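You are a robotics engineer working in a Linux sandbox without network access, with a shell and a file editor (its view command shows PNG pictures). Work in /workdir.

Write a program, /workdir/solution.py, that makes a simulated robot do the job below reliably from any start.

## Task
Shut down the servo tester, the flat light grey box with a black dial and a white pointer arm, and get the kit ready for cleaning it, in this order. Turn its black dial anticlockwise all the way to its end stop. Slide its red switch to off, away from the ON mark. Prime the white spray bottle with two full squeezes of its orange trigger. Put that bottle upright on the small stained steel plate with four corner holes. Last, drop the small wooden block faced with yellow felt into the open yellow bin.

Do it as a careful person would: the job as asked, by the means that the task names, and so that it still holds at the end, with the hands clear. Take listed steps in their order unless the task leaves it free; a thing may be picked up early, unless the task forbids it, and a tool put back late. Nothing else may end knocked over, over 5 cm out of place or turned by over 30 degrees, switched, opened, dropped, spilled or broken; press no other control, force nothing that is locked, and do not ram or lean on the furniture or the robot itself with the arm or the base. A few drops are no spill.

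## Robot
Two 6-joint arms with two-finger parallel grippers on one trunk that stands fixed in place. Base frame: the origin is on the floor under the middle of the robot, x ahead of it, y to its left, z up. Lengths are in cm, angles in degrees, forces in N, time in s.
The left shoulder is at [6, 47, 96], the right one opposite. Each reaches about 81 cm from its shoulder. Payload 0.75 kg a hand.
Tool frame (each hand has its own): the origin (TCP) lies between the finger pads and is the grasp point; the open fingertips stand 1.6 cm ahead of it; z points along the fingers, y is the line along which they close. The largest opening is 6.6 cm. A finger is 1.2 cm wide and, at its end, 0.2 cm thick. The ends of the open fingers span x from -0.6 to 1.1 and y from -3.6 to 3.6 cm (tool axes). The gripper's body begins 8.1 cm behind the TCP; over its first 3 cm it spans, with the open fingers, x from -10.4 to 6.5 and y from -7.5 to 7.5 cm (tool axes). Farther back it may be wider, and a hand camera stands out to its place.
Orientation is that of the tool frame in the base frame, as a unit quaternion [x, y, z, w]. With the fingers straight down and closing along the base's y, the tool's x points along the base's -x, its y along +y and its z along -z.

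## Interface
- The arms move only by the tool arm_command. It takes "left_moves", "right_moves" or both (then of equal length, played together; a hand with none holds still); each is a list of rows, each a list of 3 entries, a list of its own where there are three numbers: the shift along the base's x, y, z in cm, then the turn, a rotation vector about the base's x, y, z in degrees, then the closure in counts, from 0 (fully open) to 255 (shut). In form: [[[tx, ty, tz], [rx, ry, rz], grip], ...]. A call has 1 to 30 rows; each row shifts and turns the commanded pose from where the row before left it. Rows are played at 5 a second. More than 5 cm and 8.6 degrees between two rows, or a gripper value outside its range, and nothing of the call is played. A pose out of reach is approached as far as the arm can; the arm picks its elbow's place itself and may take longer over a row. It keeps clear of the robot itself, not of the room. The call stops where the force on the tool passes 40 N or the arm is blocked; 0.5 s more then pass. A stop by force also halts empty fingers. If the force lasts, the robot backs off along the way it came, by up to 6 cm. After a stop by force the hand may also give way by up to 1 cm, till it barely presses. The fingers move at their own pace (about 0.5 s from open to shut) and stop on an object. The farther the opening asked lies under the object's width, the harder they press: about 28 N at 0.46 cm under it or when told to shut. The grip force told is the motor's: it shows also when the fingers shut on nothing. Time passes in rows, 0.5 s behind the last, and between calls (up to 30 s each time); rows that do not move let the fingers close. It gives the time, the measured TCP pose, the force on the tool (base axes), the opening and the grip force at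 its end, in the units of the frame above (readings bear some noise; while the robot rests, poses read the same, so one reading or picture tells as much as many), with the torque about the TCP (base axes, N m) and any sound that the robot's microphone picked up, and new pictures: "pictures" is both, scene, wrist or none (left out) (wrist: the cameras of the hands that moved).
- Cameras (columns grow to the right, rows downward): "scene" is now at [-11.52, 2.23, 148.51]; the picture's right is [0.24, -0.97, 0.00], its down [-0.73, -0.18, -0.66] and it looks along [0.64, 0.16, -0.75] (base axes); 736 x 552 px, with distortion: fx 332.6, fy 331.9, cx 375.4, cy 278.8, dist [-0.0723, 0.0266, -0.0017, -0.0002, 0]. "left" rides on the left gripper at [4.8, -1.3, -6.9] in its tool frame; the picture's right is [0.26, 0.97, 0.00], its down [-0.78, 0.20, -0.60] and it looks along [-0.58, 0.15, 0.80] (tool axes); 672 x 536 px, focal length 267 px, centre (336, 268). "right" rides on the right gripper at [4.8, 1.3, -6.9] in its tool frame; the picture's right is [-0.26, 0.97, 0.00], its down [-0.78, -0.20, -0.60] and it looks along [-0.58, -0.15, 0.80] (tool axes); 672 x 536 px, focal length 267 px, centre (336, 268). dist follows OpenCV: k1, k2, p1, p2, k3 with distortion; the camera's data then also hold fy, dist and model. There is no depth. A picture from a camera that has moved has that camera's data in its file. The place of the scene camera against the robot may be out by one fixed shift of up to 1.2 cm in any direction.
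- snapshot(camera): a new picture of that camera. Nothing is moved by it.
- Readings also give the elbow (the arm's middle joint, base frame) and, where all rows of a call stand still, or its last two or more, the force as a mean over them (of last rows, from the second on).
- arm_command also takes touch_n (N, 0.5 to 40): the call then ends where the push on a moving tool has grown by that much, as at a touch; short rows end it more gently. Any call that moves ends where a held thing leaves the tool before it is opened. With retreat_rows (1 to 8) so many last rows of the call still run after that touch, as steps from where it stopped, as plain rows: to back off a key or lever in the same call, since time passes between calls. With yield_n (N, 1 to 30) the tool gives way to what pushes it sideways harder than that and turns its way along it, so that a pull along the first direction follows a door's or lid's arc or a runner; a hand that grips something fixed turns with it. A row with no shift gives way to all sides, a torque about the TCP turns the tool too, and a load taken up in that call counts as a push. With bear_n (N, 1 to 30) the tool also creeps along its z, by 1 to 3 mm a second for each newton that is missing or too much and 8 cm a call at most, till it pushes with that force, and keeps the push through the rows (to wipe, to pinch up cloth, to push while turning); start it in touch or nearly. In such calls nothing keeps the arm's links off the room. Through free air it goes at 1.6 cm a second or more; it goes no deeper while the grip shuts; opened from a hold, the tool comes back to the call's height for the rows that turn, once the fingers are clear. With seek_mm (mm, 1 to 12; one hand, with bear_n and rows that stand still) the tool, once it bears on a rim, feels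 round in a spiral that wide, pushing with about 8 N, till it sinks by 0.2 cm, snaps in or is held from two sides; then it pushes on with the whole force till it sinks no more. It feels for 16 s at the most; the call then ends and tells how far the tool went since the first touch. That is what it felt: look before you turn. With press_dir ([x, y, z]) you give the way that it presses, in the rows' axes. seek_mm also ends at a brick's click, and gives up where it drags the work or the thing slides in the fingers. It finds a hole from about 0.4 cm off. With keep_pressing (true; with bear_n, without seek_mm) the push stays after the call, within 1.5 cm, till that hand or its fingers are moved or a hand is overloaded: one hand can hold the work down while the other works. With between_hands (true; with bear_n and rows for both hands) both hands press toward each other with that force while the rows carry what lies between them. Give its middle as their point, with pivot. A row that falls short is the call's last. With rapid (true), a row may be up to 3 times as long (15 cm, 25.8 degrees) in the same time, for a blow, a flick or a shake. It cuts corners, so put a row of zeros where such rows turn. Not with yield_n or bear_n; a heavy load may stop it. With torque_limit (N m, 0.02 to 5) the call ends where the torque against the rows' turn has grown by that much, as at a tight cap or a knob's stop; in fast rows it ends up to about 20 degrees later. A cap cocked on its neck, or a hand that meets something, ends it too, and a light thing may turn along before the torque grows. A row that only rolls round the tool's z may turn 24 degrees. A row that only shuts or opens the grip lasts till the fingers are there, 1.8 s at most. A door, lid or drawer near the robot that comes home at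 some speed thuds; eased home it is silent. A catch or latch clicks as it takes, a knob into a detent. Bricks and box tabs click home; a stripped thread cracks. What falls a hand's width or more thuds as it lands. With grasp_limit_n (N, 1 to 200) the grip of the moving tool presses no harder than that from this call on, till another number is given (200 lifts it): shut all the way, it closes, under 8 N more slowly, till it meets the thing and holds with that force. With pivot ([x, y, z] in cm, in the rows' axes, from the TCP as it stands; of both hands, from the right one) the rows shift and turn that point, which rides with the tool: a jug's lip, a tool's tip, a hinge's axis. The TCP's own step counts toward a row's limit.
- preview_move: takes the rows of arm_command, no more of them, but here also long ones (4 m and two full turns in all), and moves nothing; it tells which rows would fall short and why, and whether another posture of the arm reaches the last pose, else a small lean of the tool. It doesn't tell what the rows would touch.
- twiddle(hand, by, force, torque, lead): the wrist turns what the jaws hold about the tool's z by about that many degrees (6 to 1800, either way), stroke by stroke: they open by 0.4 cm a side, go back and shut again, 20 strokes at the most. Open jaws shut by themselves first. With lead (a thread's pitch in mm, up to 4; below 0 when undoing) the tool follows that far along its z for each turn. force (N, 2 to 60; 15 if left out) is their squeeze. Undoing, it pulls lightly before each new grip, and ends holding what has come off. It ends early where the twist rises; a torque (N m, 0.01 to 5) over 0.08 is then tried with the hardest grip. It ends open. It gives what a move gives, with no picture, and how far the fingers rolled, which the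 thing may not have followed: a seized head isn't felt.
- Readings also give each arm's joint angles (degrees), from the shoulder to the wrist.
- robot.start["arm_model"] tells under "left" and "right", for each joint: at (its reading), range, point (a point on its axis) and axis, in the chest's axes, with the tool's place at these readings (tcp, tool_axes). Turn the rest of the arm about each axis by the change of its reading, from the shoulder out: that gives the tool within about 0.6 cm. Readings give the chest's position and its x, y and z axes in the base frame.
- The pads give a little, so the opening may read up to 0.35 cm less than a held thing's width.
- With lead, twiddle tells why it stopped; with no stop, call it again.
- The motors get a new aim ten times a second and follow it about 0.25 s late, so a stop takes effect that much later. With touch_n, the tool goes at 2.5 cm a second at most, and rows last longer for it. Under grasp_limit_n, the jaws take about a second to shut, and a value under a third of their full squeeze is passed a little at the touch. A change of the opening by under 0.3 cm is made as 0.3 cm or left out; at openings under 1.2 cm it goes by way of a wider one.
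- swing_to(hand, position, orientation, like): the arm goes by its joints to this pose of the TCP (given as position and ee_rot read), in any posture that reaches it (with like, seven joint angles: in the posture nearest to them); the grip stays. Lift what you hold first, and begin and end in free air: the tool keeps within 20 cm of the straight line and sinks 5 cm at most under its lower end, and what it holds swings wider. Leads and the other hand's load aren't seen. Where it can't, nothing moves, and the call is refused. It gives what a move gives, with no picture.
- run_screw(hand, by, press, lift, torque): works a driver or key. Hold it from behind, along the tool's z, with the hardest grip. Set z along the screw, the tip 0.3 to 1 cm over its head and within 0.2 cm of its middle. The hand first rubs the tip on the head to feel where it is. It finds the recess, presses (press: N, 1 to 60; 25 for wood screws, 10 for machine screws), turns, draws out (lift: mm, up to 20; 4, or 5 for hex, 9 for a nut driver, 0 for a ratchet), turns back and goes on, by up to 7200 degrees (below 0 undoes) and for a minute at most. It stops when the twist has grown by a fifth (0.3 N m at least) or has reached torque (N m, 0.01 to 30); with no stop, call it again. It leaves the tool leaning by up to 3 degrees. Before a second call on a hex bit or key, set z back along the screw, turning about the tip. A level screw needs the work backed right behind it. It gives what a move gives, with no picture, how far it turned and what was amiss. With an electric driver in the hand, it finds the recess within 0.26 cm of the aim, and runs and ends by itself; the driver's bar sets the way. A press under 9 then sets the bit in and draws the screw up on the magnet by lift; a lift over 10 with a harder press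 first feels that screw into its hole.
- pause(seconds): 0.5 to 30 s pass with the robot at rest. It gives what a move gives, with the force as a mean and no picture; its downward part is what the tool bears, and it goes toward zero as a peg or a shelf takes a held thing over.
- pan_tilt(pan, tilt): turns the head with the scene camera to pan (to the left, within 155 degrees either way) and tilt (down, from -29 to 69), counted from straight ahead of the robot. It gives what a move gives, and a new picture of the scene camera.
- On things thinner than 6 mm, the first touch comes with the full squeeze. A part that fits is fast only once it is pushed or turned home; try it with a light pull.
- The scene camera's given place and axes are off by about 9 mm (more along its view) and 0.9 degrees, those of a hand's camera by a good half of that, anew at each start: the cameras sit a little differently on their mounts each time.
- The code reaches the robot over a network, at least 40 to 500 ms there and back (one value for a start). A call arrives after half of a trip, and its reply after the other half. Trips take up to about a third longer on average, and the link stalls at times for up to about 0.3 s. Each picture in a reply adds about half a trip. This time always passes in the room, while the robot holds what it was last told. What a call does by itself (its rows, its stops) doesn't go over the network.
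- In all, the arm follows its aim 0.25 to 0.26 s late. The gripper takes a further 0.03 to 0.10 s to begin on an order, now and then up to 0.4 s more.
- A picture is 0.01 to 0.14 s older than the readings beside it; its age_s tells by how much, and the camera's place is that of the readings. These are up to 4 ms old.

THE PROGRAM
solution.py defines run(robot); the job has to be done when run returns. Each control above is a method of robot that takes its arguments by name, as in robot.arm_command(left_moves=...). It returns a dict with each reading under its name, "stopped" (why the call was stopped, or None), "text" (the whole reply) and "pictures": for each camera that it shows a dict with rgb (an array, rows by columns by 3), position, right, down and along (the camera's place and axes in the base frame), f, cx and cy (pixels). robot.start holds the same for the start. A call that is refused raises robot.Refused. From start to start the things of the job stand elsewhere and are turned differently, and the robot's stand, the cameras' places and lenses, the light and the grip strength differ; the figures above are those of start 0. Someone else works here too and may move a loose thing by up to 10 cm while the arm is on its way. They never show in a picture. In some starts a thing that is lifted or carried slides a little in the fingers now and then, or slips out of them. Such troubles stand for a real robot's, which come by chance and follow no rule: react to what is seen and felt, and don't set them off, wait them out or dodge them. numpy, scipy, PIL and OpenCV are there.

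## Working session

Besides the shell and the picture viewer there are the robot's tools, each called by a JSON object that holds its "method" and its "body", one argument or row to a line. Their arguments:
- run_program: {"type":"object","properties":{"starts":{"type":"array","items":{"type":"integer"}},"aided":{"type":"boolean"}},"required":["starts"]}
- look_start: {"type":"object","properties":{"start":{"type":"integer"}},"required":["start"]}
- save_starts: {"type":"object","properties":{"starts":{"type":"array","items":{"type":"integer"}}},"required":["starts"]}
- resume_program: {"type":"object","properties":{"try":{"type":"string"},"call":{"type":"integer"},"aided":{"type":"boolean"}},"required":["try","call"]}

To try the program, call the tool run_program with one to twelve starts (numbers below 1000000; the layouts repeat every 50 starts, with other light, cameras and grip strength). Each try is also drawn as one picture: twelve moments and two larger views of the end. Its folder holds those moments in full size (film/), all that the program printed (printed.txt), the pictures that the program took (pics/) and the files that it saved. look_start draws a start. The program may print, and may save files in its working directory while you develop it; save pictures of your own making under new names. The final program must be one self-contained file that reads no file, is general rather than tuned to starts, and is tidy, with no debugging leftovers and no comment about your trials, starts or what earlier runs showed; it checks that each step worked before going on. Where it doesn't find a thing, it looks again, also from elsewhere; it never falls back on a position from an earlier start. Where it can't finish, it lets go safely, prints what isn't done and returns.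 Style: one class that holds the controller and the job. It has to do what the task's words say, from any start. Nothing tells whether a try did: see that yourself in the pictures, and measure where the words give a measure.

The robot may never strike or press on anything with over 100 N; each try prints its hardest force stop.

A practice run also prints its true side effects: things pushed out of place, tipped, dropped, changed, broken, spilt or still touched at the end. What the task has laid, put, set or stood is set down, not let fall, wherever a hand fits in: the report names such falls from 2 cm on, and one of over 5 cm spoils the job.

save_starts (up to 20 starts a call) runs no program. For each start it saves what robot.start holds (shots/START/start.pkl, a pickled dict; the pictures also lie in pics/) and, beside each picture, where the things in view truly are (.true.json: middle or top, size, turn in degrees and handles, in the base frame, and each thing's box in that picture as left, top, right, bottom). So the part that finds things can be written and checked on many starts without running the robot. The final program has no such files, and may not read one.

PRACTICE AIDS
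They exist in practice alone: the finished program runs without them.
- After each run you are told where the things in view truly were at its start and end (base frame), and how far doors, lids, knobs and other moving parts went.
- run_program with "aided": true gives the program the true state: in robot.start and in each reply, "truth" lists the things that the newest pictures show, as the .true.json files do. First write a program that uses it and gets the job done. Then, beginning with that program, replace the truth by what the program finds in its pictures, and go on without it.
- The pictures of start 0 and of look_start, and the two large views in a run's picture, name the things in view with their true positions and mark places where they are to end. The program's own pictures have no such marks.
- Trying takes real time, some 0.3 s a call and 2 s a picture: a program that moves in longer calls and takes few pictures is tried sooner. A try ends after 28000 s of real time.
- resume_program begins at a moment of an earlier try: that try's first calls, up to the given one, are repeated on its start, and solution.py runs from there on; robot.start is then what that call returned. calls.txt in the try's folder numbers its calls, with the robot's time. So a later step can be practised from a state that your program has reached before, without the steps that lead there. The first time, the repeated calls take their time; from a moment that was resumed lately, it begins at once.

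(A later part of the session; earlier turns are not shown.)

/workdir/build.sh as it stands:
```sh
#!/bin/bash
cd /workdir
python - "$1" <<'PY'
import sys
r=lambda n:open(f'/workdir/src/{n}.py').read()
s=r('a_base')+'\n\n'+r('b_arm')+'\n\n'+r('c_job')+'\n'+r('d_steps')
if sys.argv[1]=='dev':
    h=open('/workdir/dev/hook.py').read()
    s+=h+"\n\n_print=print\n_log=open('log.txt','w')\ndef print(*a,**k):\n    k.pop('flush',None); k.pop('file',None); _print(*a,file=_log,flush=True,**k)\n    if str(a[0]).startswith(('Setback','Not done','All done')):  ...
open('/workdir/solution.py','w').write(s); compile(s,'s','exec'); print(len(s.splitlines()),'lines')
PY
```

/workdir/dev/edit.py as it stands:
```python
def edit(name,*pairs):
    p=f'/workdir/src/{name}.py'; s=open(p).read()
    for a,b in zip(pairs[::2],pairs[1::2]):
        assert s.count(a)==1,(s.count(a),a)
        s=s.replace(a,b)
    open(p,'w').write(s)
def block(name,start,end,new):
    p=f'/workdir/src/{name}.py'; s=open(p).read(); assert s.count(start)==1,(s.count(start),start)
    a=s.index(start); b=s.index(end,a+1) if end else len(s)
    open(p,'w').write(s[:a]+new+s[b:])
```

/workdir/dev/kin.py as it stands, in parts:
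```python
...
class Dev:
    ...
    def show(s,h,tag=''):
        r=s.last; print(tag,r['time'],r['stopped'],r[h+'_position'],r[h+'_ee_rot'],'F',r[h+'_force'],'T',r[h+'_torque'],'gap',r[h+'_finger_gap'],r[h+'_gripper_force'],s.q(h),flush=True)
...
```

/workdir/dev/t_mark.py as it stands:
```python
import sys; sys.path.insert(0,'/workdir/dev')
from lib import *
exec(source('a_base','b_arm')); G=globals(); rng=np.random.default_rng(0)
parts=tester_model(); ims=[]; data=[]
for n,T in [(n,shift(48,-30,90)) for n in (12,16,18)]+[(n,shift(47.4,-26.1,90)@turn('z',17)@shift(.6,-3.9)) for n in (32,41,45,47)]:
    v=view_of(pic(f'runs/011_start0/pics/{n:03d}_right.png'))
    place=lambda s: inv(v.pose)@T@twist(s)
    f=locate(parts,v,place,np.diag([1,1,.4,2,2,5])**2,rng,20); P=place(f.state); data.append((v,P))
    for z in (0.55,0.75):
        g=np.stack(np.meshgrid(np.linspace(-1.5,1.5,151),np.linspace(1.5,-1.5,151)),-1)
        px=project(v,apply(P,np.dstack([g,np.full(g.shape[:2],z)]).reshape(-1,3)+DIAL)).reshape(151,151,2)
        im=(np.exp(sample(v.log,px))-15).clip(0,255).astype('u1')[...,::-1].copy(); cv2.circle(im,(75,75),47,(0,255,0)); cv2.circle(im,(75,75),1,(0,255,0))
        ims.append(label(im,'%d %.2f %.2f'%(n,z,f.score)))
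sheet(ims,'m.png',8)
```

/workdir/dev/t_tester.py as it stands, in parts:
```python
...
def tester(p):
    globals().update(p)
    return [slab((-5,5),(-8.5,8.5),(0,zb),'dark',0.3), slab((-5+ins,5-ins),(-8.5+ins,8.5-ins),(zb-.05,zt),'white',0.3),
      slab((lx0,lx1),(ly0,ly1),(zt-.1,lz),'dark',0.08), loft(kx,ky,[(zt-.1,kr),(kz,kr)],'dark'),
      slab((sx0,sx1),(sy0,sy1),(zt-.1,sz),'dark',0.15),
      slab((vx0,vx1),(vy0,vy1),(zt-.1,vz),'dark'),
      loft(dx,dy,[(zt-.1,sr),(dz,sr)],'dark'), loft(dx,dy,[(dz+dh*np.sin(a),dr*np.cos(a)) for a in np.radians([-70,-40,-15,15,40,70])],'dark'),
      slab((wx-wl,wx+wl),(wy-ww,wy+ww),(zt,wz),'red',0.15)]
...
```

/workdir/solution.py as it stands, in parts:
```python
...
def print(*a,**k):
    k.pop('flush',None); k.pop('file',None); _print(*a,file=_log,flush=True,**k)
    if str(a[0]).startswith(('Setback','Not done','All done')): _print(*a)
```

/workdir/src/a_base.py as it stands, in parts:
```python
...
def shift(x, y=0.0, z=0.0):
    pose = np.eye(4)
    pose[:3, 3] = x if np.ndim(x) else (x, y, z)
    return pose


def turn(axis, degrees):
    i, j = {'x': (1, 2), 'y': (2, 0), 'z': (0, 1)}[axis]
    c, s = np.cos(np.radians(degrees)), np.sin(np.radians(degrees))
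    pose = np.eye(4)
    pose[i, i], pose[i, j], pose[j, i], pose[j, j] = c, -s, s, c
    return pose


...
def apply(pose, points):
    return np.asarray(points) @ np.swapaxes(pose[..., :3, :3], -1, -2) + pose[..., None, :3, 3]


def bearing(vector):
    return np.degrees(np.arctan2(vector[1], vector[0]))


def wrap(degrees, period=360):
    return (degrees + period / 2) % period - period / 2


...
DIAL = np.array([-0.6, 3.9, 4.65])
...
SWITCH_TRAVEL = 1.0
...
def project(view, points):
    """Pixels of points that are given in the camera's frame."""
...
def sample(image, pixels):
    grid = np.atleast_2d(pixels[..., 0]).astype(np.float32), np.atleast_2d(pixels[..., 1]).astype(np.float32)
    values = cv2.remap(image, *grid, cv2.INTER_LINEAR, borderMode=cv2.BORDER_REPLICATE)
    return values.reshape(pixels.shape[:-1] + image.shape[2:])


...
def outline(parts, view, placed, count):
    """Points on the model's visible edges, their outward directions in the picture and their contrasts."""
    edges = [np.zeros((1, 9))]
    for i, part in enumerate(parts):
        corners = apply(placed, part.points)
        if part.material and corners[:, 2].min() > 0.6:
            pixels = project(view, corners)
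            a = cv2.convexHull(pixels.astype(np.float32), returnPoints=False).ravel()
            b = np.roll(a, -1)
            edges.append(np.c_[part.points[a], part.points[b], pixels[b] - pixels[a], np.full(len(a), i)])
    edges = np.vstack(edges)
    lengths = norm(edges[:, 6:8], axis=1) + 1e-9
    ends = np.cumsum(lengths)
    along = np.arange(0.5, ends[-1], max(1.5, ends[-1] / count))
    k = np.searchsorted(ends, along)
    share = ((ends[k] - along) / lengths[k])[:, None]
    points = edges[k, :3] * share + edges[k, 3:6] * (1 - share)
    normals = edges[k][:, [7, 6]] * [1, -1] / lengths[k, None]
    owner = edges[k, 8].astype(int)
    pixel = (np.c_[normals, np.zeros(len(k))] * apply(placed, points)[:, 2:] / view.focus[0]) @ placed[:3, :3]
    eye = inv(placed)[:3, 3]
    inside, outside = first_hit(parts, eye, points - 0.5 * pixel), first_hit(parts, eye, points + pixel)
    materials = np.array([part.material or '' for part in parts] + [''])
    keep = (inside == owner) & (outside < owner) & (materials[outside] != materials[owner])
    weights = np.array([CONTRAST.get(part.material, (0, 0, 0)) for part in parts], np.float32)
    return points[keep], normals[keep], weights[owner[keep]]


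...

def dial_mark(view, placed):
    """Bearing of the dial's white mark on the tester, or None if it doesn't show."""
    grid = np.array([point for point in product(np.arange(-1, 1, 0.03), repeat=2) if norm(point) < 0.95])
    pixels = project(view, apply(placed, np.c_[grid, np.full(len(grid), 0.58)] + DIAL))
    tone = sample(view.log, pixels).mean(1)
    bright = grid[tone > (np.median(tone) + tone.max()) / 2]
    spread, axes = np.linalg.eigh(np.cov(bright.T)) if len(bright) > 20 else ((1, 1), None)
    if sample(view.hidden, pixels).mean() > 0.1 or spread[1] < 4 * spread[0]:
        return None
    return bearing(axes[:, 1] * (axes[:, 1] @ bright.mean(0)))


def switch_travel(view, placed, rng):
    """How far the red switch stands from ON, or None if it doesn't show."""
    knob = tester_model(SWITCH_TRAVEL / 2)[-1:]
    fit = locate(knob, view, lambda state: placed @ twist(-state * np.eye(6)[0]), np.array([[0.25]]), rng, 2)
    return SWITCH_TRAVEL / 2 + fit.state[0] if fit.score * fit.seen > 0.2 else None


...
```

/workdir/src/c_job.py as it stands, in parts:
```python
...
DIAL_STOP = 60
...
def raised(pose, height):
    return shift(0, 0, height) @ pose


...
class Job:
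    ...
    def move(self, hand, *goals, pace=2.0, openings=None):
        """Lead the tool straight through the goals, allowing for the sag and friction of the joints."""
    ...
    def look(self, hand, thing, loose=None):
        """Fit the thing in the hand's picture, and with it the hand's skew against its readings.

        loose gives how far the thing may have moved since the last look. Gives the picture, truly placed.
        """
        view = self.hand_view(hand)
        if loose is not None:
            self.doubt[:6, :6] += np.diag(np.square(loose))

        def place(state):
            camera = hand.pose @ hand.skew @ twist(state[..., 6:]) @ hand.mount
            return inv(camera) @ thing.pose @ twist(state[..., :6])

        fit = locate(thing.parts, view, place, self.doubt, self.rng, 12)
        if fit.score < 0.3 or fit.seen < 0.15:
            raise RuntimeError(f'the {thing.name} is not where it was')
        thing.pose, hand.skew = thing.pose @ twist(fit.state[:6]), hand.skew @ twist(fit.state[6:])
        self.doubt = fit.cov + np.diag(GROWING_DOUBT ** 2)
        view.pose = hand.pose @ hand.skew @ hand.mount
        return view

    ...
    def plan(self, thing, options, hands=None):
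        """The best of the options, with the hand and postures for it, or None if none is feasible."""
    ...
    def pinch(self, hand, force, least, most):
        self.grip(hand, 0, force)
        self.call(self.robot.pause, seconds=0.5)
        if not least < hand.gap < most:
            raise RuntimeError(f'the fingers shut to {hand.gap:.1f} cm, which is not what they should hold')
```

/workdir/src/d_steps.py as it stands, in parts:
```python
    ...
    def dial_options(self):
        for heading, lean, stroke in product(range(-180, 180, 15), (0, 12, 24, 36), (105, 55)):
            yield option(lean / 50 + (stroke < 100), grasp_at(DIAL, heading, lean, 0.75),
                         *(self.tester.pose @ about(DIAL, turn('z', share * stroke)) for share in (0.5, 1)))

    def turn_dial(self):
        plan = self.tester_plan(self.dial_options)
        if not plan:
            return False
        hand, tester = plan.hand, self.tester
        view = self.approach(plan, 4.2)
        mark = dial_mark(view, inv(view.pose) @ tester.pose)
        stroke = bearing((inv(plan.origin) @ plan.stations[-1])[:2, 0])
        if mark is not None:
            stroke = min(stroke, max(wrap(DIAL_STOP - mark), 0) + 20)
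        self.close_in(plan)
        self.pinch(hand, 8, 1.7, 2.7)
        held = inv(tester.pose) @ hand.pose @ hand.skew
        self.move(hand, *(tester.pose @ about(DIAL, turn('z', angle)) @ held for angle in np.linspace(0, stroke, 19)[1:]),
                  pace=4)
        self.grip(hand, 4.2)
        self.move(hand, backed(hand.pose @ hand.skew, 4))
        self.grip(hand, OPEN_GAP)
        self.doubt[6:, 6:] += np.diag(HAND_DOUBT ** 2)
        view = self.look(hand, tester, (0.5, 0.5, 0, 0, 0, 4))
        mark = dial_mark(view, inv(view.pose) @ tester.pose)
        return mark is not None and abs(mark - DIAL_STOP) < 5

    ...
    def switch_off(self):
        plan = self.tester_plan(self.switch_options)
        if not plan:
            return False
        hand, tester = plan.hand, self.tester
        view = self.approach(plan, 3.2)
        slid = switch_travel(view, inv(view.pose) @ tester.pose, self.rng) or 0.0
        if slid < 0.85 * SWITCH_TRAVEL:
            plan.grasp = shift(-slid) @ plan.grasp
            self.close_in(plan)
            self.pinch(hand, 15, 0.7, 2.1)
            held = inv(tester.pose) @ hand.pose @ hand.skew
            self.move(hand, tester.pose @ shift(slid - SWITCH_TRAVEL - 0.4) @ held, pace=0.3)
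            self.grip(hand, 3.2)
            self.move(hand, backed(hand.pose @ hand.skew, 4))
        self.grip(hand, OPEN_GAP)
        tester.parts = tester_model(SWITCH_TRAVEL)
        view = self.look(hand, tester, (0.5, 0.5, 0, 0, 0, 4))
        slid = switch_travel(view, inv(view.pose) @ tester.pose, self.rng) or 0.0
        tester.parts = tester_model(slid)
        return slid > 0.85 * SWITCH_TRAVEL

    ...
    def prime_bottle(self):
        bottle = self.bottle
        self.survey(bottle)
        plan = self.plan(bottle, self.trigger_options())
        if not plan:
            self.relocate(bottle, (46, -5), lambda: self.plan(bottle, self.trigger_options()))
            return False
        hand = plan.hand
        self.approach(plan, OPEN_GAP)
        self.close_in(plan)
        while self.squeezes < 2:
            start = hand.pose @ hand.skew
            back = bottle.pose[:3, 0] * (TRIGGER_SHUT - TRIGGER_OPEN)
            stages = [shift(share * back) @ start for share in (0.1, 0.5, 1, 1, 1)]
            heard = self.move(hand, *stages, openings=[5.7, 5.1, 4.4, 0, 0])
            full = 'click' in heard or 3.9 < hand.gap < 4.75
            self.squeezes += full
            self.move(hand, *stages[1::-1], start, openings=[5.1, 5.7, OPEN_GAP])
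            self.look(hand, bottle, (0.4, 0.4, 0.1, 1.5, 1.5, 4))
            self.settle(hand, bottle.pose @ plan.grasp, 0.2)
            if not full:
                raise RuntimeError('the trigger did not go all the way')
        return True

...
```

View /workdir/m.png

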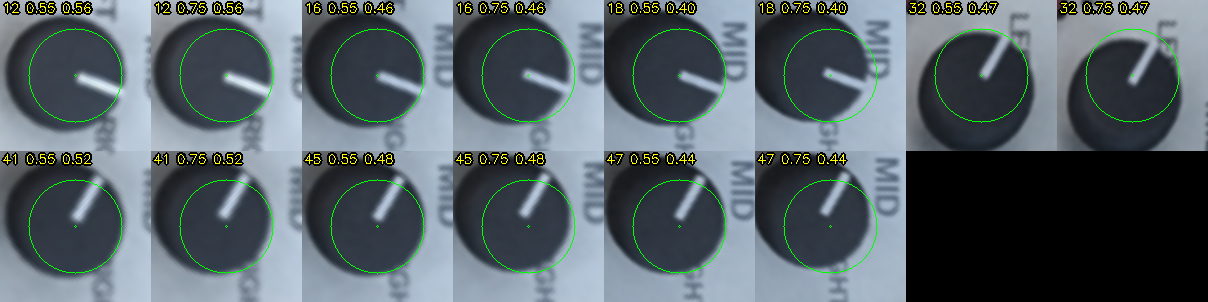

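```bash
cd /workdir; python - <<'EOF'
import sys; sys.path.insert(0,'dev')
from edit import *
block('a_base','def dial_mark','def switch_travel','''def dial_mark(view, placed):
    """Bearing of the dial's white mark on the tester, or None if it doesn't show."""
    angles, offsets = np.arange(-180, 180, 1.5), np.linspace(-0.24, 0.24, 13)
    stripes = np.array([(r, side, 0) for side in (-0.19, 0, 0.19) for r in np.linspace(0.05, 0.85, 9)])
    marks = np.array([apply(turn('z', angle), stripes) for angle in angles]).reshape(-1, 3)
    centres = np.array([(x, y, 0.55) for x, y in product(offsets, offsets)]) + DIAL
    pixels = project(view, apply(placed, centres[:, None] + marks))
    tone = sample(view.log, pixels).mean(-1).reshape(len(centres), len(angles), 3, -1)
    ridge = (tone[:, :, 1] - np.maximum(tone[:, :, 0], tone[:, :, 2])).mean(-1).max(0)
    return angles[ridge.argmax()] if ridge.max() > 0.25 else None


''')
edit('a_base','''    edges = np.vstack(edges)
    lengths =''','''    edges = np.vstack(edges)
    size = np.array(view.hidden.shape[::-1])
    lengths =''',
'''    along = np.arange(0.5, ends[-1], max(1.5, ends[-1] / count))
    k = np.searchsorted(ends, along)
    share = ((ends[k] - along) / lengths[k])[:, None]
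    points = edges[k, :3] * share + edges[k, 3:6] * (1 - share)
''','''    along = np.arange(0.5, ends[-1], 1.5)
    k = np.searchsorted(ends, along)
    share = ((ends[k] - along) / lengths[k])[:, None]
    points = edges[k, :3] * share + edges[k, 3:6] * (1 - share)
    chosen = np.flatnonzero((abs(project(view, apply(placed, points)) - size / 2) < size / 2).all(1))
    chosen = chosen[::len(chosen) // count + 1]
    k, points = k[chosen], points[chosen]
''')
edit('d_steps',"product(range(-180, 180, 15), (0, 12, 24, 36), (105, 55))","product(range(-180, 180, 15), (0, 12, 24, 36), (90, 46))",
"(stroke < 100)","(stroke < 90)",
'''        stroke = bearing((inv(plan.origin) @ plan.stations[-1])[:2, 0])
        if mark is not None:
            stroke = min(stroke, max(wrap(DIAL_STOP - mark), 0) + 20)
''','''        if mark is None:
            raise RuntimeError('the mark on the dial does not show')
        stroke = min(bearing((inv(plan.origin) @ plan.stations[-1])[:2, 0]), max(wrap(DIAL_STOP - mark), 0) + 9)
''',
'''            self.pinch(hand, 15, 0.7, 2.1)
            held = inv(tester.pose) @ hand.pose @ hand.skew
            self.move(hand, tester.pose @ shift(slid - SWITCH_TRAVEL - 0.4) @ held, pace=0.3)
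''','''            self.pinch(hand, 200, 0.7, 2.1)
            start = hand.pose @ hand.skew
            end = tester.pose @ shift(slid - SWITCH_TRAVEL - 0.5) @ inv(tester.pose) @ start
            self.move(hand, raised(start, -1), raised(end, -1), end, pace=0.3)
''')
edit('c_job',"if fit.score < 0.3 or fit.seen < 0.15:","if fit.score < 0.25 or fit.seen < 0.15:")
edit('d_steps',"3.9 < hand.gap < 4.75","4 < hand.gap < 4.9")
EOF
cat >> dev/t_mark.py <<'EOF'
for v,P in data: t=time.time(); print(dial_mark(v,P),time.time()-t)
EOF
python dev/t_mark.py; grep -n "def outline" -A32 src/a_base.py | head -50
```

```text
-21.0 0.10698366165161133
-19.5 0.0958554744720459
-19.5 0.07831001281738281
61.5 0.0782625675201416
60.0 0.07626581192016602
60.0 0.07811737060546875
60.0 0.08671164512634277
247:def outline(parts, view, placed, count):
248-    """Points on the model's visible edges, their outward directions in the picture and their contrasts."""
249-    edges = [np.zeros((1, 9))]
250-    for i, part in enumerate(parts):
251-        corners = apply(placed, part.points)
252-        if part.material and corners[:, 2].min() > 0.6:
253-            pixels = project(view, corners)
254-            a = cv2.convexHull(pixels.astype(np.float32), returnPoints=False).ravel()
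255-            b = np.roll(a, -1)
256-            edges.append(np.c_[part.points[a], part.points[b], pixels[b] - pixels[a], np.full(len(a), i)])
257-    edges = np.vstack(edges)
258-    size = np.array(view.hidden.shape[::-1])
259-    lengths = norm(edges[:, 6:8], axis=1) + 1e-9
260-    ends = np.cumsum(lengths)
261-    along = np.arange(0.5, ends[-1], 1.5)
262-    k = np.searchsorted(ends, along)
263-    share = ((ends[k] - along) / lengths[k])[:, None]
264-    points = edges[k, :3] * share + edges[k, 3:6] * (1 - share)
265-    chosen = np.flatnonzero((abs(project(view, apply(placed, points)) - size / 2) < size / 2).all(1))
266-    chosen = chosen[::len(chosen) // count + 1]
267-    k, points = k[chosen], points[chosen]
268-    normals = edges[k][:, [7, 6]] * [1, -1] / lengths[k, None]
269-    owner = edges[k, 8].astype(int)
270-    pixel = (np.c_[normals, np.zeros(len(k))] * apply(placed, points)[:, 2:] / view.focus[0]) @ placed[:3, :3]
271-    eye = inv(placed)[:3, 3]
272-    inside, outside = first_hit(parts, eye, points - 0.5 * pixel), first_hit(parts, eye, points + pixel)
273-    materials = np.array([part.material or '' for part in parts] + [''])
274-    keep = (inside == owner) & (outside < owner) & (materials[outside] != materials[owner])
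275-    weights = np.array([CONTRAST.get(part.material, (0, 0, 0)) for part in parts], np.float32)
276-    return points[keep], normals[keep], weights[owner[keep]]
277-
278-
279-def edge_strength(step, weights):
```

```bash
cd /workdir; ./build.sh dev
```

```text
1339 lines
```

{"method": "run_program", "body": {
  "starts": [1,2,5,24],
  "aided": true
}}

```text
start 1: the program ran to its end; ended at 421 s after 287 calls; force stops 0; side effects: spray tipped; spray is still touched; spray was dropped, not set down; picture: runs/012_start1/film.png
truly, at the start (base frame, cm): servo dial middle [37.4, -36.1, 94.3], turned to 80.0 degrees (shut 0.0, open 120.0); servo tester switch middle [35.6, -32.6, 93.8], slid to 1.0 (shut 0.0, open 1.0); flux remover bottle trigger middle [32.2, -25.9, 108.0], turned to -0.0 degrees (shut 0.0, open 20.0); flux remover bottle middle [29.1, -25.4, 101.2], turned 171.0 degrees; steel plate middle [45.8, -5.0, 90.2], turned 95.0 degrees; felt block middle [38.3, 14.2, 91.8], turned -174.0 degrees; parts bin middle [34.0, 26.5, 92.6], turned -126.0 degrees; sweep key middle [34.5, -39.2, 93.4], slid to -0.0 (shut 0.0, open 0.2); sanding block middle [34.0, 46.0, 91.5], turned -85.0 degrees; servo horn middle [38.6, -44.8, 95.8], turned to 20.1 degrees (shut -70.0, open 70.0); servo tester middle [38.0, -40.0, 92.7], turned -90.0 degrees; vice jaw middle [26.1, 67.0, 97.0], slid to 0.0 (shut 0.0, open 8.0); printed panel middle [47.0, 46.0, 90.6], turned -87.0 degrees; vice screw bar middle [18.6, 67.0, 94.6], turned to 0.0 degrees (shut 0.0, open 200.0); servo middle [55.7, 48.0, 92.0], turned -96.0 degrees; servo middle [55.7, 55.5, 92.0], turned -88.0 degrees
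truly, at the end (base frame, cm): servo dial middle [37.2, -35.9, 94.3], turned to 0.0 degrees (shut 0.0, open 120.0); servo tester switch middle [34.3, -32.6, 93.8], slid to 0.0 (shut 0.0, open 1.0); flux remover bottle trigger middle [28.2, -39.7, 97.7], turned to -0.0 degrees (shut 0.0, open 20.0); flux remover bottle middle [24.0, -36.6, 92.4], turned 83.0 degrees; steel plate middle [45.8, -5.0, 90.2], turned 95.0 degrees; felt block middle [38.3, 14.2, 91.8], turned -174.0 degrees; parts bin middle [34.0, 26.5, 92.6], turned -126.0 degrees; servo horn middle [38.4, -43.5, 95.8], turned to -60.0 degrees (shut -70.0, open 70.0); sanding block middle [34.0, 46.0, 91.5], turned -85.0 degrees; sweep key middle [34.5, -39.2, 93.4], slid to -0.0 (shut 0.0, open 0.2); servo tester middle [38.0, -39.8, 92.7], turned -88.0 degrees; printed panel middle [47.0, 46.0, 90.6], turned -87.0 degrees; test key middle [52.9, -51.0, 93.0], slid to -0.0 (shut 0.0, open 0.2); spare fuse middle [53.0, -60.5, 91.8], turned -90.0 degrees; servo middle [55.7, 55.5, 92.0], turned -88.0 degrees; servo middle [55.7, 48.0, 92.0], turned -96.0 degrees
truly, parts that move: servo dial turns from 0 (shut) to 120 (open) degrees: 80 at the start, -0 to 80.1 on the way, 0 at the end; servo tester switch slides from 0 (shut) to 10 (open) mm: 10 at the start, -0 to 10 on the way, 0 at the end; flux remover bottle trigger turns from 0 (shut) to 20 (open) degrees: -0 at the start, -0 to 20 on the way, -0 at the end; sweep key slides from 0 (shut) to 2 (open) mm: -0 at the start, -0 to -0 on the way, -0 at the end; servo horn turns from -70 (shut) to 70 (open) degrees: 20.1 at the start, -60 to 20.1 on the way, -60 at the end; vice jaw slides from 0 (shut) to 80 (open) mm: 0 at the start, 0 to 0 on the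 way, 0 at the end; vice screw bar turns from 0 (shut) to 200 (open) degrees: 0 at the start, 0 to 0 on the way, 0 at the end; test key slides from 0 (shut) to 2 (open) mm: -0 at the start, -0 to -0 on the way, -0 at the end
Setback (prime the bottle): the bottle is not where it was
Setback (prime the bottle): the bottle is not to be seen
Setback (prime the bottle): the bottle is not where it was
Setback (prime the bottle): the bottle is not where it was
Setback (prime the bottle): no free way
Setback (prime the bottle): the bottle is not where it was
Setback (prime the bottle): no free way
Setback (prime the bottle): the bottle is not where it was
Not done: prime the bottle; put the bottle on the plate; drop the block into the bin

start 2: the program ran to its end; ended at 489 s after 286 calls; force stops 0; side effects: spray tipped; picture: runs/012_start2/film.png
truly, at the start (base frame, cm): servo dial middle [52.4, -41.1, 94.3], turned to 80.0 degrees (shut 0.0, open 120.0); servo tester switch middle [50.6, -37.6, 93.8], slid to 1.0 (shut 0.0, open 1.0); flux remover bottle trigger middle [55.4, -26.0, 108.0], turned to -0.0 degrees (shut 0.0, open 20.0); flux remover bottle middle [56.9, -28.7, 101.2], turned -61.0 degrees; steel plate middle [57.0, -3.0, 90.2], turned -90.0 degrees; felt block middle [45.6, 0.6, 91.8], turned 73.0 degrees; parts bin middle [55.8, 21.4, 92.6], turned -28.0 degrees; vice screw bar middle [33.6, 62.0, 94.6], turned to 0.0 degrees (shut 0.0, open 200.0); vice jaw middle [41.1, 62.0, 97.0], slid to 0.0 (shut 0.0, open 8.0); sanding block middle [49.0, 41.0, 91.5], turned -85.0 degrees; sweep key middle [49.5, -44.2, 93.4], slid to -0.0 (shut 0.0, open 0.2); printed panel middle [62.0, 41.0, 90.6], turned -87.0 degrees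; servo tester middle [53.0, -45.0, 92.7], turned -90.0 degrees
truly, at the end (base frame, cm): servo dial middle [51.7, -41.1, 94.3], turned to 0.5 degrees (shut 0.0, open 120.0); servo tester switch middle [48.9, -37.5, 93.8], slid to 0.0 (shut 0.0, open 1.0); flux remover bottle trigger middle [59.2, -40.9, 91.6], turned to -0.0 degrees (shut 0.0, open 20.0); flux remover bottle middle [59.4, -33.5, 92.2], turned 23.0 degrees; steel plate middle [57.0, -3.0, 90.2], turned -90.0 degrees; felt block middle [45.6, 0.6, 91.8], turned 73.0 degrees; parts bin middle [55.8, 21.4, 92.6], turned -28.0 degrees; servo horn middle [52.5, -48.7, 95.8], turned to -60.0 degrees (shut -70.0, open 70.0); sweep key middle [48.8, -44.1, 93.4], slid to -0.0 (shut 0.0, open 0.2); sanding block middle [49.0, 41.0, 91.5], turned -85.0 degrees; servo tester middle [52.2, -45.0, 92.7], turned -90.0 degrees; printed panel middle [62.0, 41.0, 90.6], turned -87.0 degrees
truly, parts that move: servo dial turns from 0 (shut) to 120 (open) degrees: 80 at the start, -0 to 80 on the way, 0.5 at the end; servo tester switch slides from 0 (shut) to 10 (open) mm: 10 at the start, -0 to 10 on the way, 0 at the end; flux remover bottle trigger turns from 0 (shut) to 20 (open) degrees: -0 at the start, -0 to 20 on the way, -0 at the end; vice screw bar turns from 0 (shut) to 200 (open) degrees: 0 at the start, 0 to 0 on the way, 0 at the end; vice jaw slides from 0 (shut) to 80 (open) mm: 0 at the start, 0 to 0 on the way, 0 at the end; sweep key slides from 0 (shut) to 2 (open) mm: -0 at the start, -0 to -0 on the way, -0 at the end; servo horn turns from -70 (shut) to 70 (open) degrees: 20 at the start, -60 to 20 on the way, -60 at the end; test key slides from 0 (shut) to 2 (open) mm: -0 at the start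, -0 to -0 on the way, -0 at the end
Setback (put the bottle on the plate): the bottle is not to be seen
Setback (put the bottle on the plate): the bottle is not where it was
Setback (put the bottle on the plate): the bottle is not to be seen
Setback (put the bottle on the plate): the bottle is not to be seen
Setback (put the bottle on the plate): the bottle is not to be seen
Setback (put the bottle on the plate): the bottle is not to be seen
Setback (put the bottle on the plate): the bottle is not to be seen
Setback (put the bottle on the plate): the bottle is not to be seen
Not done: put the bottle on the plate; drop the block into the bin

start 5: the program ran to its end; ended at 444 s after 351 calls; force stops 0; side effects: spray tipped; spray trigger was pressed out of turn; spray was dropped, not set down; picture: runs/012_start5/film.png
truly, at the start (base frame, cm): servo dial middle [62.4, -26.1, 94.3], turned to 80.0 degrees (shut 0.0, open 120.0); servo tester switch middle [60.6, -22.6, 93.8], slid to 1.0 (shut 0.0, open 1.0); flux remover bottle trigger middle [62.6, -17.5, 108.0], turned to -0.0 degrees (shut 0.0, open 20.0); flux remover bottle middle [62.2, -14.4, 101.2], turned 97.0 degrees; steel plate middle [67.0, 12.0, 90.2], turned -90.0 degrees; felt block middle [56.6, 1.4, 91.8], turned 55.0 degrees; parts bin middle [64.1, 32.5, 92.6], turned -56.0 degrees; sanding block middle [59.0, 56.0, 91.5], turned -85.0 degrees; vice screw bar middle [43.6, 77.0, 94.6], turned to 0.0 degrees (shut 0.0, open 200.0); vice jaw middle [51.1, 77.0, 97.0], slid to 0.0 (shut 0.0, open 8.0); wire brush middle [56.5, -82.0, 92.0], turned -88.0 degrees
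truly, at the end (base frame, cm): servo dial middle [61.7, -26.2, 94.3], turned to 0.0 degrees (shut 0.0, open 120.0); servo tester switch middle [58.8, -22.8, 93.8], slid to 0.0 (shut 0.0, open 1.0); flux remover bottle trigger middle [72.8, -22.1, 91.6], turned to -0.0 degrees (shut 0.0, open 20.0); flux remover bottle middle [68.2, -16.3, 92.2], turned 62.0 degrees; steel plate middle [67.0, 12.0, 90.2], turned -90.0 degrees; felt block middle [56.6, 1.4, 91.8], turned 55.0 degrees; parts bin middle [64.1, 32.5, 92.6], turned -56.0 degrees; sanding block middle [59.0, 56.0, 91.5], turned -85.0 degrees
truly, parts that move: servo dial turns from 0 (shut) to 120 (open) degrees: 80 at the start, -0 to 80.1 on the way, 0 at the end; servo tester switch slides from 0 (shut) to 10 (open) mm: 10 at the start, -0 to 10 on the way, 0 at the end; flux remover bottle trigger turns from 0 (shut) to 20 (open) degrees: -0 at the start, -0 to 20 on the way, -0 at the end; vice screw bar turns from 0 (shut) to 200 (open) degrees: 0 at the start, 0 to 0 on the way, 0 at the end; vice jaw slides from 0 (shut) to 80 (open) mm: 0 at the start, 0 to 0 on the way, 0 at the end; servo horn turns from -70 (shut) to 70 (open) degrees: 20 at the start, -60 to 20 on the way, -49 at the end; sweep key slides from 0 (shut) to 2 (open) mm: -0 at the start, -0 to -0 on the way, -0 at the end; test key slides from 0 (shut) to 2 (open) mm: -0 at the start, -0 to -0 on the way, -0 at the end
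Setback (prime the bottle): the bottle is not where it was
Setback (prime the bottle): the bottle is not where it was
Setback (prime the bottle): the bottle is not where it was
Setback (prime the bottle): the bottle is not where it was
Setback (prime the bottle): the bottle is not where it was
Setback (prime the bottle): the bottle is not where it was
Setback (prime the bottle): the bottle is not where it was
Setback (prime the bottle): the bottle is not where it was
Not done: prime the bottle; put the bottle on the plate; drop the block into the bin

start 24: the program ran to its end; ended at 83 s after 59 calls; force stops 0; side effects: none; picture: runs/012_start24/film.png
truly, at the start (base frame, cm): servo dial middle [62.4, -31.1, 94.3], turned to 80.0 degrees (shut 0.0, open 120.0); servo tester switch middle [60.6, -27.6, 93.8], slid to 1.0 (shut 0.0, open 1.0); flux remover bottle trigger middle [70.0, -14.7, 108.0], turned to -0.0 degrees (shut 0.0, open 20.0); flux remover bottle middle [69.4, -11.7, 101.2], turned 102.0 degrees; steel plate middle [65.4, 4.3, 90.2], turned -90.0 degrees; felt block middle [55.3, 0.3, 91.8], turned 89.0 degrees; parts bin middle [58.8, 30.2, 92.6], turned 146.0 degrees; vice screw bar middle [43.6, 72.0, 94.6], turned to 0.0 degrees (shut 0.0, open 200.0); vice jaw middle [51.1, 72.0, 97.0], slid to 0.0 (shut 0.0, open 8.0); sanding block middle [59.0, 51.0, 91.5], turned -85.0 degrees
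truly, at the end (base frame, cm): servo dial middle [62.4, -31.1, 94.3], turned to 80.0 degrees (shut 0.0, open 120.0); servo tester switch middle [60.6, -27.6, 93.8], slid to 1.0 (shut 0.0, open 1.0); flux remover bottle trigger middle [70.0, -14.7, 108.0], turned to -0.0 degrees (shut 0.0, open 20.0); flux remover bottle middle [69.4, -11.7, 101.2], turned 102.0 degrees; steel plate middle [65.4, 4.3, 90.2], turned -90.0 degrees; felt block middle [55.3, 0.3, 91.8], turned 89.0 degrees; parts bin middle [58.8, 30.2, 92.6], turned 146.0 degrees; vice screw bar middle [43.6, 72.0, 94.6], turned to 0.0 degrees (shut 0.0, open 200.0); vice jaw middle [51.1, 72.0, 97.0], slid to 0.0 (shut 0.0, open 8.0); sanding block middle [59.0, 51.0, 91.5], turned -85.0 degrees; servo horn middle [63.6, -39.8, 95.8], turned to 20.0 degrees (shut -70.0, open 70.0); sweep key middle [59.5, -34.2, 93.4], slid to -0.0 (shut 0.0, open 0.2)
truly, parts that move: servo dial turns from 0 (shut) to 120 (open) degrees: 80 at the start, 80 to 80 on the way, 80 at the end; servo tester switch slides from 0 (shut) to 10 (open) mm: 10 at the start, 10 to 10 on the way, 10 at the end; flux remover bottle trigger turns from 0 (shut) to 20 (open) degrees: -0 at the start, -0 to -0 on the way, -0 at the end; vice screw bar turns from 0 (shut) to 200 (open) degrees: 0 at the start, 0 to 0 on the way, 0 at the end; vice jaw slides from 0 (shut) to 80 (open) mm: 0 at the start, 0 to 0 on the way, 0 at the end; servo horn turns from -70 (shut) to 70 (open) degrees: 20 at the start, 20 to 20 on the way, 20 at the end; sweep key slides from 0 (shut) to 2 (open) mm: -0 at the start, -0 to -0 on the way, -0 at the end; test key slides from 0 (shut) to 2 (open) mm: -0 at the start, -0 to -0 on the way, -0 at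 the end
Setback (turn the dial to its stop): the tester is not where it was
Setback (turn the dial to its stop): the tester is not where it was
Setback (turn the dial to its stop): the tester is not where it was
Setback (turn the dial to its stop): the tester is not where it was
Setback (turn the dial to its stop): the tester is not where it was
Setback (turn the dial to its stop): the tester is not where it was
Setback (turn the dial to its stop): the tester is not where it was
Setback (turn the dial to its stop): the tester is not where it was
Not done: turn the dial to its stop; slide the switch to off; prime the bottle; put the bottle on the plate; drop the block into the bin
```

```bash
cd /workdir; cat > lg.sh <<'EOF'
#!/bin/bash
# lg.sh run from count
sed -n "/$2/,\$p" runs/$1/log.txt | grep -v "^ *dial_mark\|^ *switch_travel" | head -${3:-30} | sed -e 's/err//g; s/score //; s/ mount / m/; s/  */ /g; s/\[ /[/g' | cut -c1-${4:-170}
EOF
chmod +x lg.sh; echo ---1; ./lg.sh 012_start1 "== prime" 14; echo ---2;  ./lg.sh 012_start2 "== prime" 20; echo ---5; ./lg.sh 012_start5 "== prime" 22; echo ---24; ./lg.sh 012_start24 "== turn" 10
```

```text
---1
 73.4 [52] == prime the bottle
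 73.4 [53] survey 0.4s bottle 0.38 (0.2 -0.0 0.0 y-3 t0) block 0.52 (2.6 0.3 0.0 y-3 t0) bin 0.47 (2.6 0.7 0.0 y-3 t0) tester 0.27 (-0.0 0.1 -0.1 y-2 t0) plate 0.27 (1.5 
 73.4 [53] plan 0.0s bottle right flip 1 cost 0.17 heading 78 lean 75 [-28. -27. 138. 70. 99. -115.]
 79.0 [58] look bottle 0.49 seen 0.95 (-0.4 0.3 -0.0 y-2 t0) d [-0.65 0.22 -0.04 1.24] skew [0.5 -1.2 -0.4] m0.77
 81.8 [61] look bottle 0.49 seen 0.90 (-0.2 0.3 -0.1 y-3 t0) d [0.13 0.01 -0.03 -1.41] skew [0.8 -1.1 -0.2] m0.77
 83.5 [63] look bottle 0.47 seen 0.89 (-0.2 0.3 -0.1 y-3 t0) d [0.01 -0.05 -0. -0.11] skew [0.8 -1. 0.1] m0.77
 89.8 [69] closed in, miss [-0. -0.1 0.06] [0.1 -0.2 0.1]
 [70] heard : click
 91.5 [70] squeeze gap 4.64
 93.0 [71] squeeze gap 6.61
 93.0 [72] look bottle 0.33 seen 0.84 (-0.1 0.2 -0.0 y-4 t1) d [0.78 -0.22 0.05 -0.72] skew [1.3 -1.4 0.9] m0.77
 [74] heard : click
 96.3 [74] squeeze gap 4.56
 97.8 [75] squeeze gap 6.57
---2
 85.5 [54] == prime the bottle
 85.5 [55] survey 1.9s bottle 0.31 (-0.9 -0.7 0.0 y2 t0) block 0.44 (0.2 -1.3 0.0 y-0 t0) bin 0.38 (0.6 -1.4 0.0 y3 t0) tester 0.27 (-0.3 -0.4 0.0 y0 t0) plate 0.27 (-0.2
 85.5 [55] plan 0.0s bottle right flip -1 cost 0.31 heading 31 lean 88 [4. -13. 143. -40. -45. 30.]
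 95.6 [60] look bottle 0.66 seen 0.99 (-0.0 -0.8 0.1 y1 t0) d [-0.57 -0.68 0.09 -0.84] skew [-0.1 2.2 -3.9] m0.77
 99.3 [63] look bottle 0.63 seen 0.98 (-0.1 -0.8 0.1 y2 t0) d [0.07 0.03 0.05 0.35] skew [-0.3 1.7 -4. ] m0.80
101.7 [65] look bottle 0.58 seen 0.93 (-0.1 -0.7 0.1 y2 t0) d [0.11 0.01 0.01 0.13] skew [-0.7 1.5 -4.1] m0.85
108.8 [70] closed in, miss [-0.06 -0.06 0.03] [0.1 -0. 0.2]
 [71] heard : click
110.8 [71] squeeze gap 4.71
112.3 [72] squeeze gap 6.57
112.3 [73] look bottle 0.29 seen 0.76 (-0.1 -0.9 0.1 y1 t0) d [0.18 0.04 -0.01 -0.47] skew [-0.9 1.6 -4.2] m0.85
 [75] heard : click
116.3 [75] squeeze gap 4.71
117.9 [76] squeeze gap 6.61
117.9 [77] look bottle 0.28 seen 0.78 (0.1 -0.9 0.2 y2 t1) d [0.29 -0.13 0.05 1.24] skew [-0.9 1.6 -4.4] m0.85
119.8 [78] -> True
128.5 [82] == put the bottle on the plate
168.4 [105] survey 8.8s bottle 0.00 (-3.1 3.5 0.2 y-82 t1) block 0.46 (1.0 -1.4 0.0 y-1 t0) bin 0.38 (0.0 -1.7 0.0 y1 t0) tester 0.31 (0.5 -0.5 0.0 y0 t0) plate 0.28 (0.7
Setback (put the bottle on the plate): the bottle is not to be seen
168.4 [105] == put the bottle on the plate
---5
128.6 [112] == prime the bottle
128.6 [113] survey 0.4s bottle 0.42 (0.2 0.1 0.0 y3 t0) block 0.43 (0.1 0.5 0.0 y-2 t0) bin 0.50 (0.7 1.4 0.0 y-5 t0) tester 0.33 (-0.1 0.0 -0.1 y-0 t0) plate 0.33 (0.2 1
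128.6 [113] plan 0.0s bottle right flip 1 cost 0.18 heading 11 lean 75 [50. 13. 95. -89. 37. 100.]
134.1 [118] look bottle 0.58 seen 0.94 (-0.1 0.2 -0.0 y2 t0) d [-0.21 -0.2 -0.02 -1.22] skew [0.3 -0.6 -1.2] m0.81
136.4 [121] look bottle 0.47 seen 0.88 (-0.2 0.2 -0.0 y2 t0) d [0.04 -0.11 -0.02 0.14] skew [0.4 -0.5 -1.3] m0.81
137.7 [123] look bottle 0.49 seen 0.88 (-0.3 0.2 -0.1 y3 t0) d [-0. -0.09 -0.01 0.9 ] skew [0.5 -0.4 -1.4] m0.81
140.6 [126] closed in, miss [-0.03 0.06 0. ] [-0.2 0.1 0.1]
 [127] heard : click
142.7 [127] squeeze gap 4.42
143.9 [128] squeeze gap 6.6
143.9 [129] look bottle 0.21 seen 0.83 (-0.2 1.4 -0.1 y4 t0) d [0.62 -0.04 -0.01 -2.4 ] skew [0.5 -0.4 -1.4] m0.81
Setback (prime the bottle): the bottle is not where it was
150.4 [133] == prime the bottle
180.6 [156] survey 8.4s bottle 0.11 (-12.9 -1.3 0.0 y110 t0) block 0.46 (-0.2 0.7 0.0 y-2 t0) bin 0.51 (0.5 1.6 0.0 y-5 t0) tester 0.26 (-0.3 0.2 -0.1 y-0 t0) plate 0.32 
180.6 [156] plan 0.0s bottle right flip 1 cost 0.17 heading 82 lean 75 [-1. 23. 80. 77. 80. -101.]
185.7 [160] look bottle 0.10 seen 0.90 (-12.9 -1.3 0.0 y110 t0) d [3.47 -3.24 -0.03 -2.02] skew [0. 0. 0.] m0.81
Setback (prime the bottle): the bottle is not where it was
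189.0 [162] == prime the bottle
219.8 [186] survey 7.6s bottle 0.12 (-12.9 -1.3 0.0 y111 t0) block 0.46 (-0.2 0.7 0.0 y-2 t0) bin 0.49 (0.5 1.5 0.0 y-6 t0) tester 0.23 (-0.3 0.2 -0.1 y-1 t0) plate 0.32 
219.8 [186] plan 0.0s bottle right flip 1 cost 0.17 heading 83 lean 75 [-1. 24. 78. 76. 81. -100.]
224.8 [190] look bottle 0.10 seen 0.89 (-12.9 -1.3 0.0 y111 t0) d [3.99 -2.82 0. -1.69] skew [0. 0. 0.] m0.81
Setback (prime the bottle): the bottle is not where it was
---24
 2.9 [2] == turn the dial to its stop
 4.2 [4] survey 4.9s bottle 0.41 (5.3 -0.9 0.0 y-4 t0) block 0.33 (4.2 -0.0 0.0 y-2 t0) bin 0.67 (5.1 1.3 0.0 y-1 t0) tester 0.32 (3.7 -1.0 0.0 y-1 t0) plate 0.26 (5.2 0.
 4.2 [4] plan 0.1s tester right flip 1 cost 1.07 heading -31 lean 36 [29. 31. 54. -32. 77. 63.]
 13.8 [8] look tester 0.13 seen 0.99 (3.7 -1.0 0.0 y-1 t0) d [-2.84 -0. -0.08 2.23] skew [0. 0. 0.] m0.71
Setback (turn the dial to its stop): the tester is not where it was
 17.6 [10] == turn the dial to its stop
 17.6 [11] survey 1.2s bottle 0.43 (5.4 -0.9 0.0 y-4 t0) block 0.37 (4.2 -0.1 0.0 y-3 t0) bin 0.63 (5.1 1.3 0.0 y-1 t0) tester 0.32 (3.7 -1.0 0.0 y-1 t0) plate 0.21 (5.2 
 17.6 [11] plan 0.1s tester right flip 1 cost 1.08 heading -31 lean 36 [29. 31. 54. -32. 78. 63.]
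 23.3 [15] look tester 0.13 seen 1.00 (3.7 -1.0 0.0 y-1 t0) d [-2.87 0.05 -0.08 2.33] skew [0. 0. 0.] m0.71
Setback (turn the dial to its stop): the tester is not where it was
```

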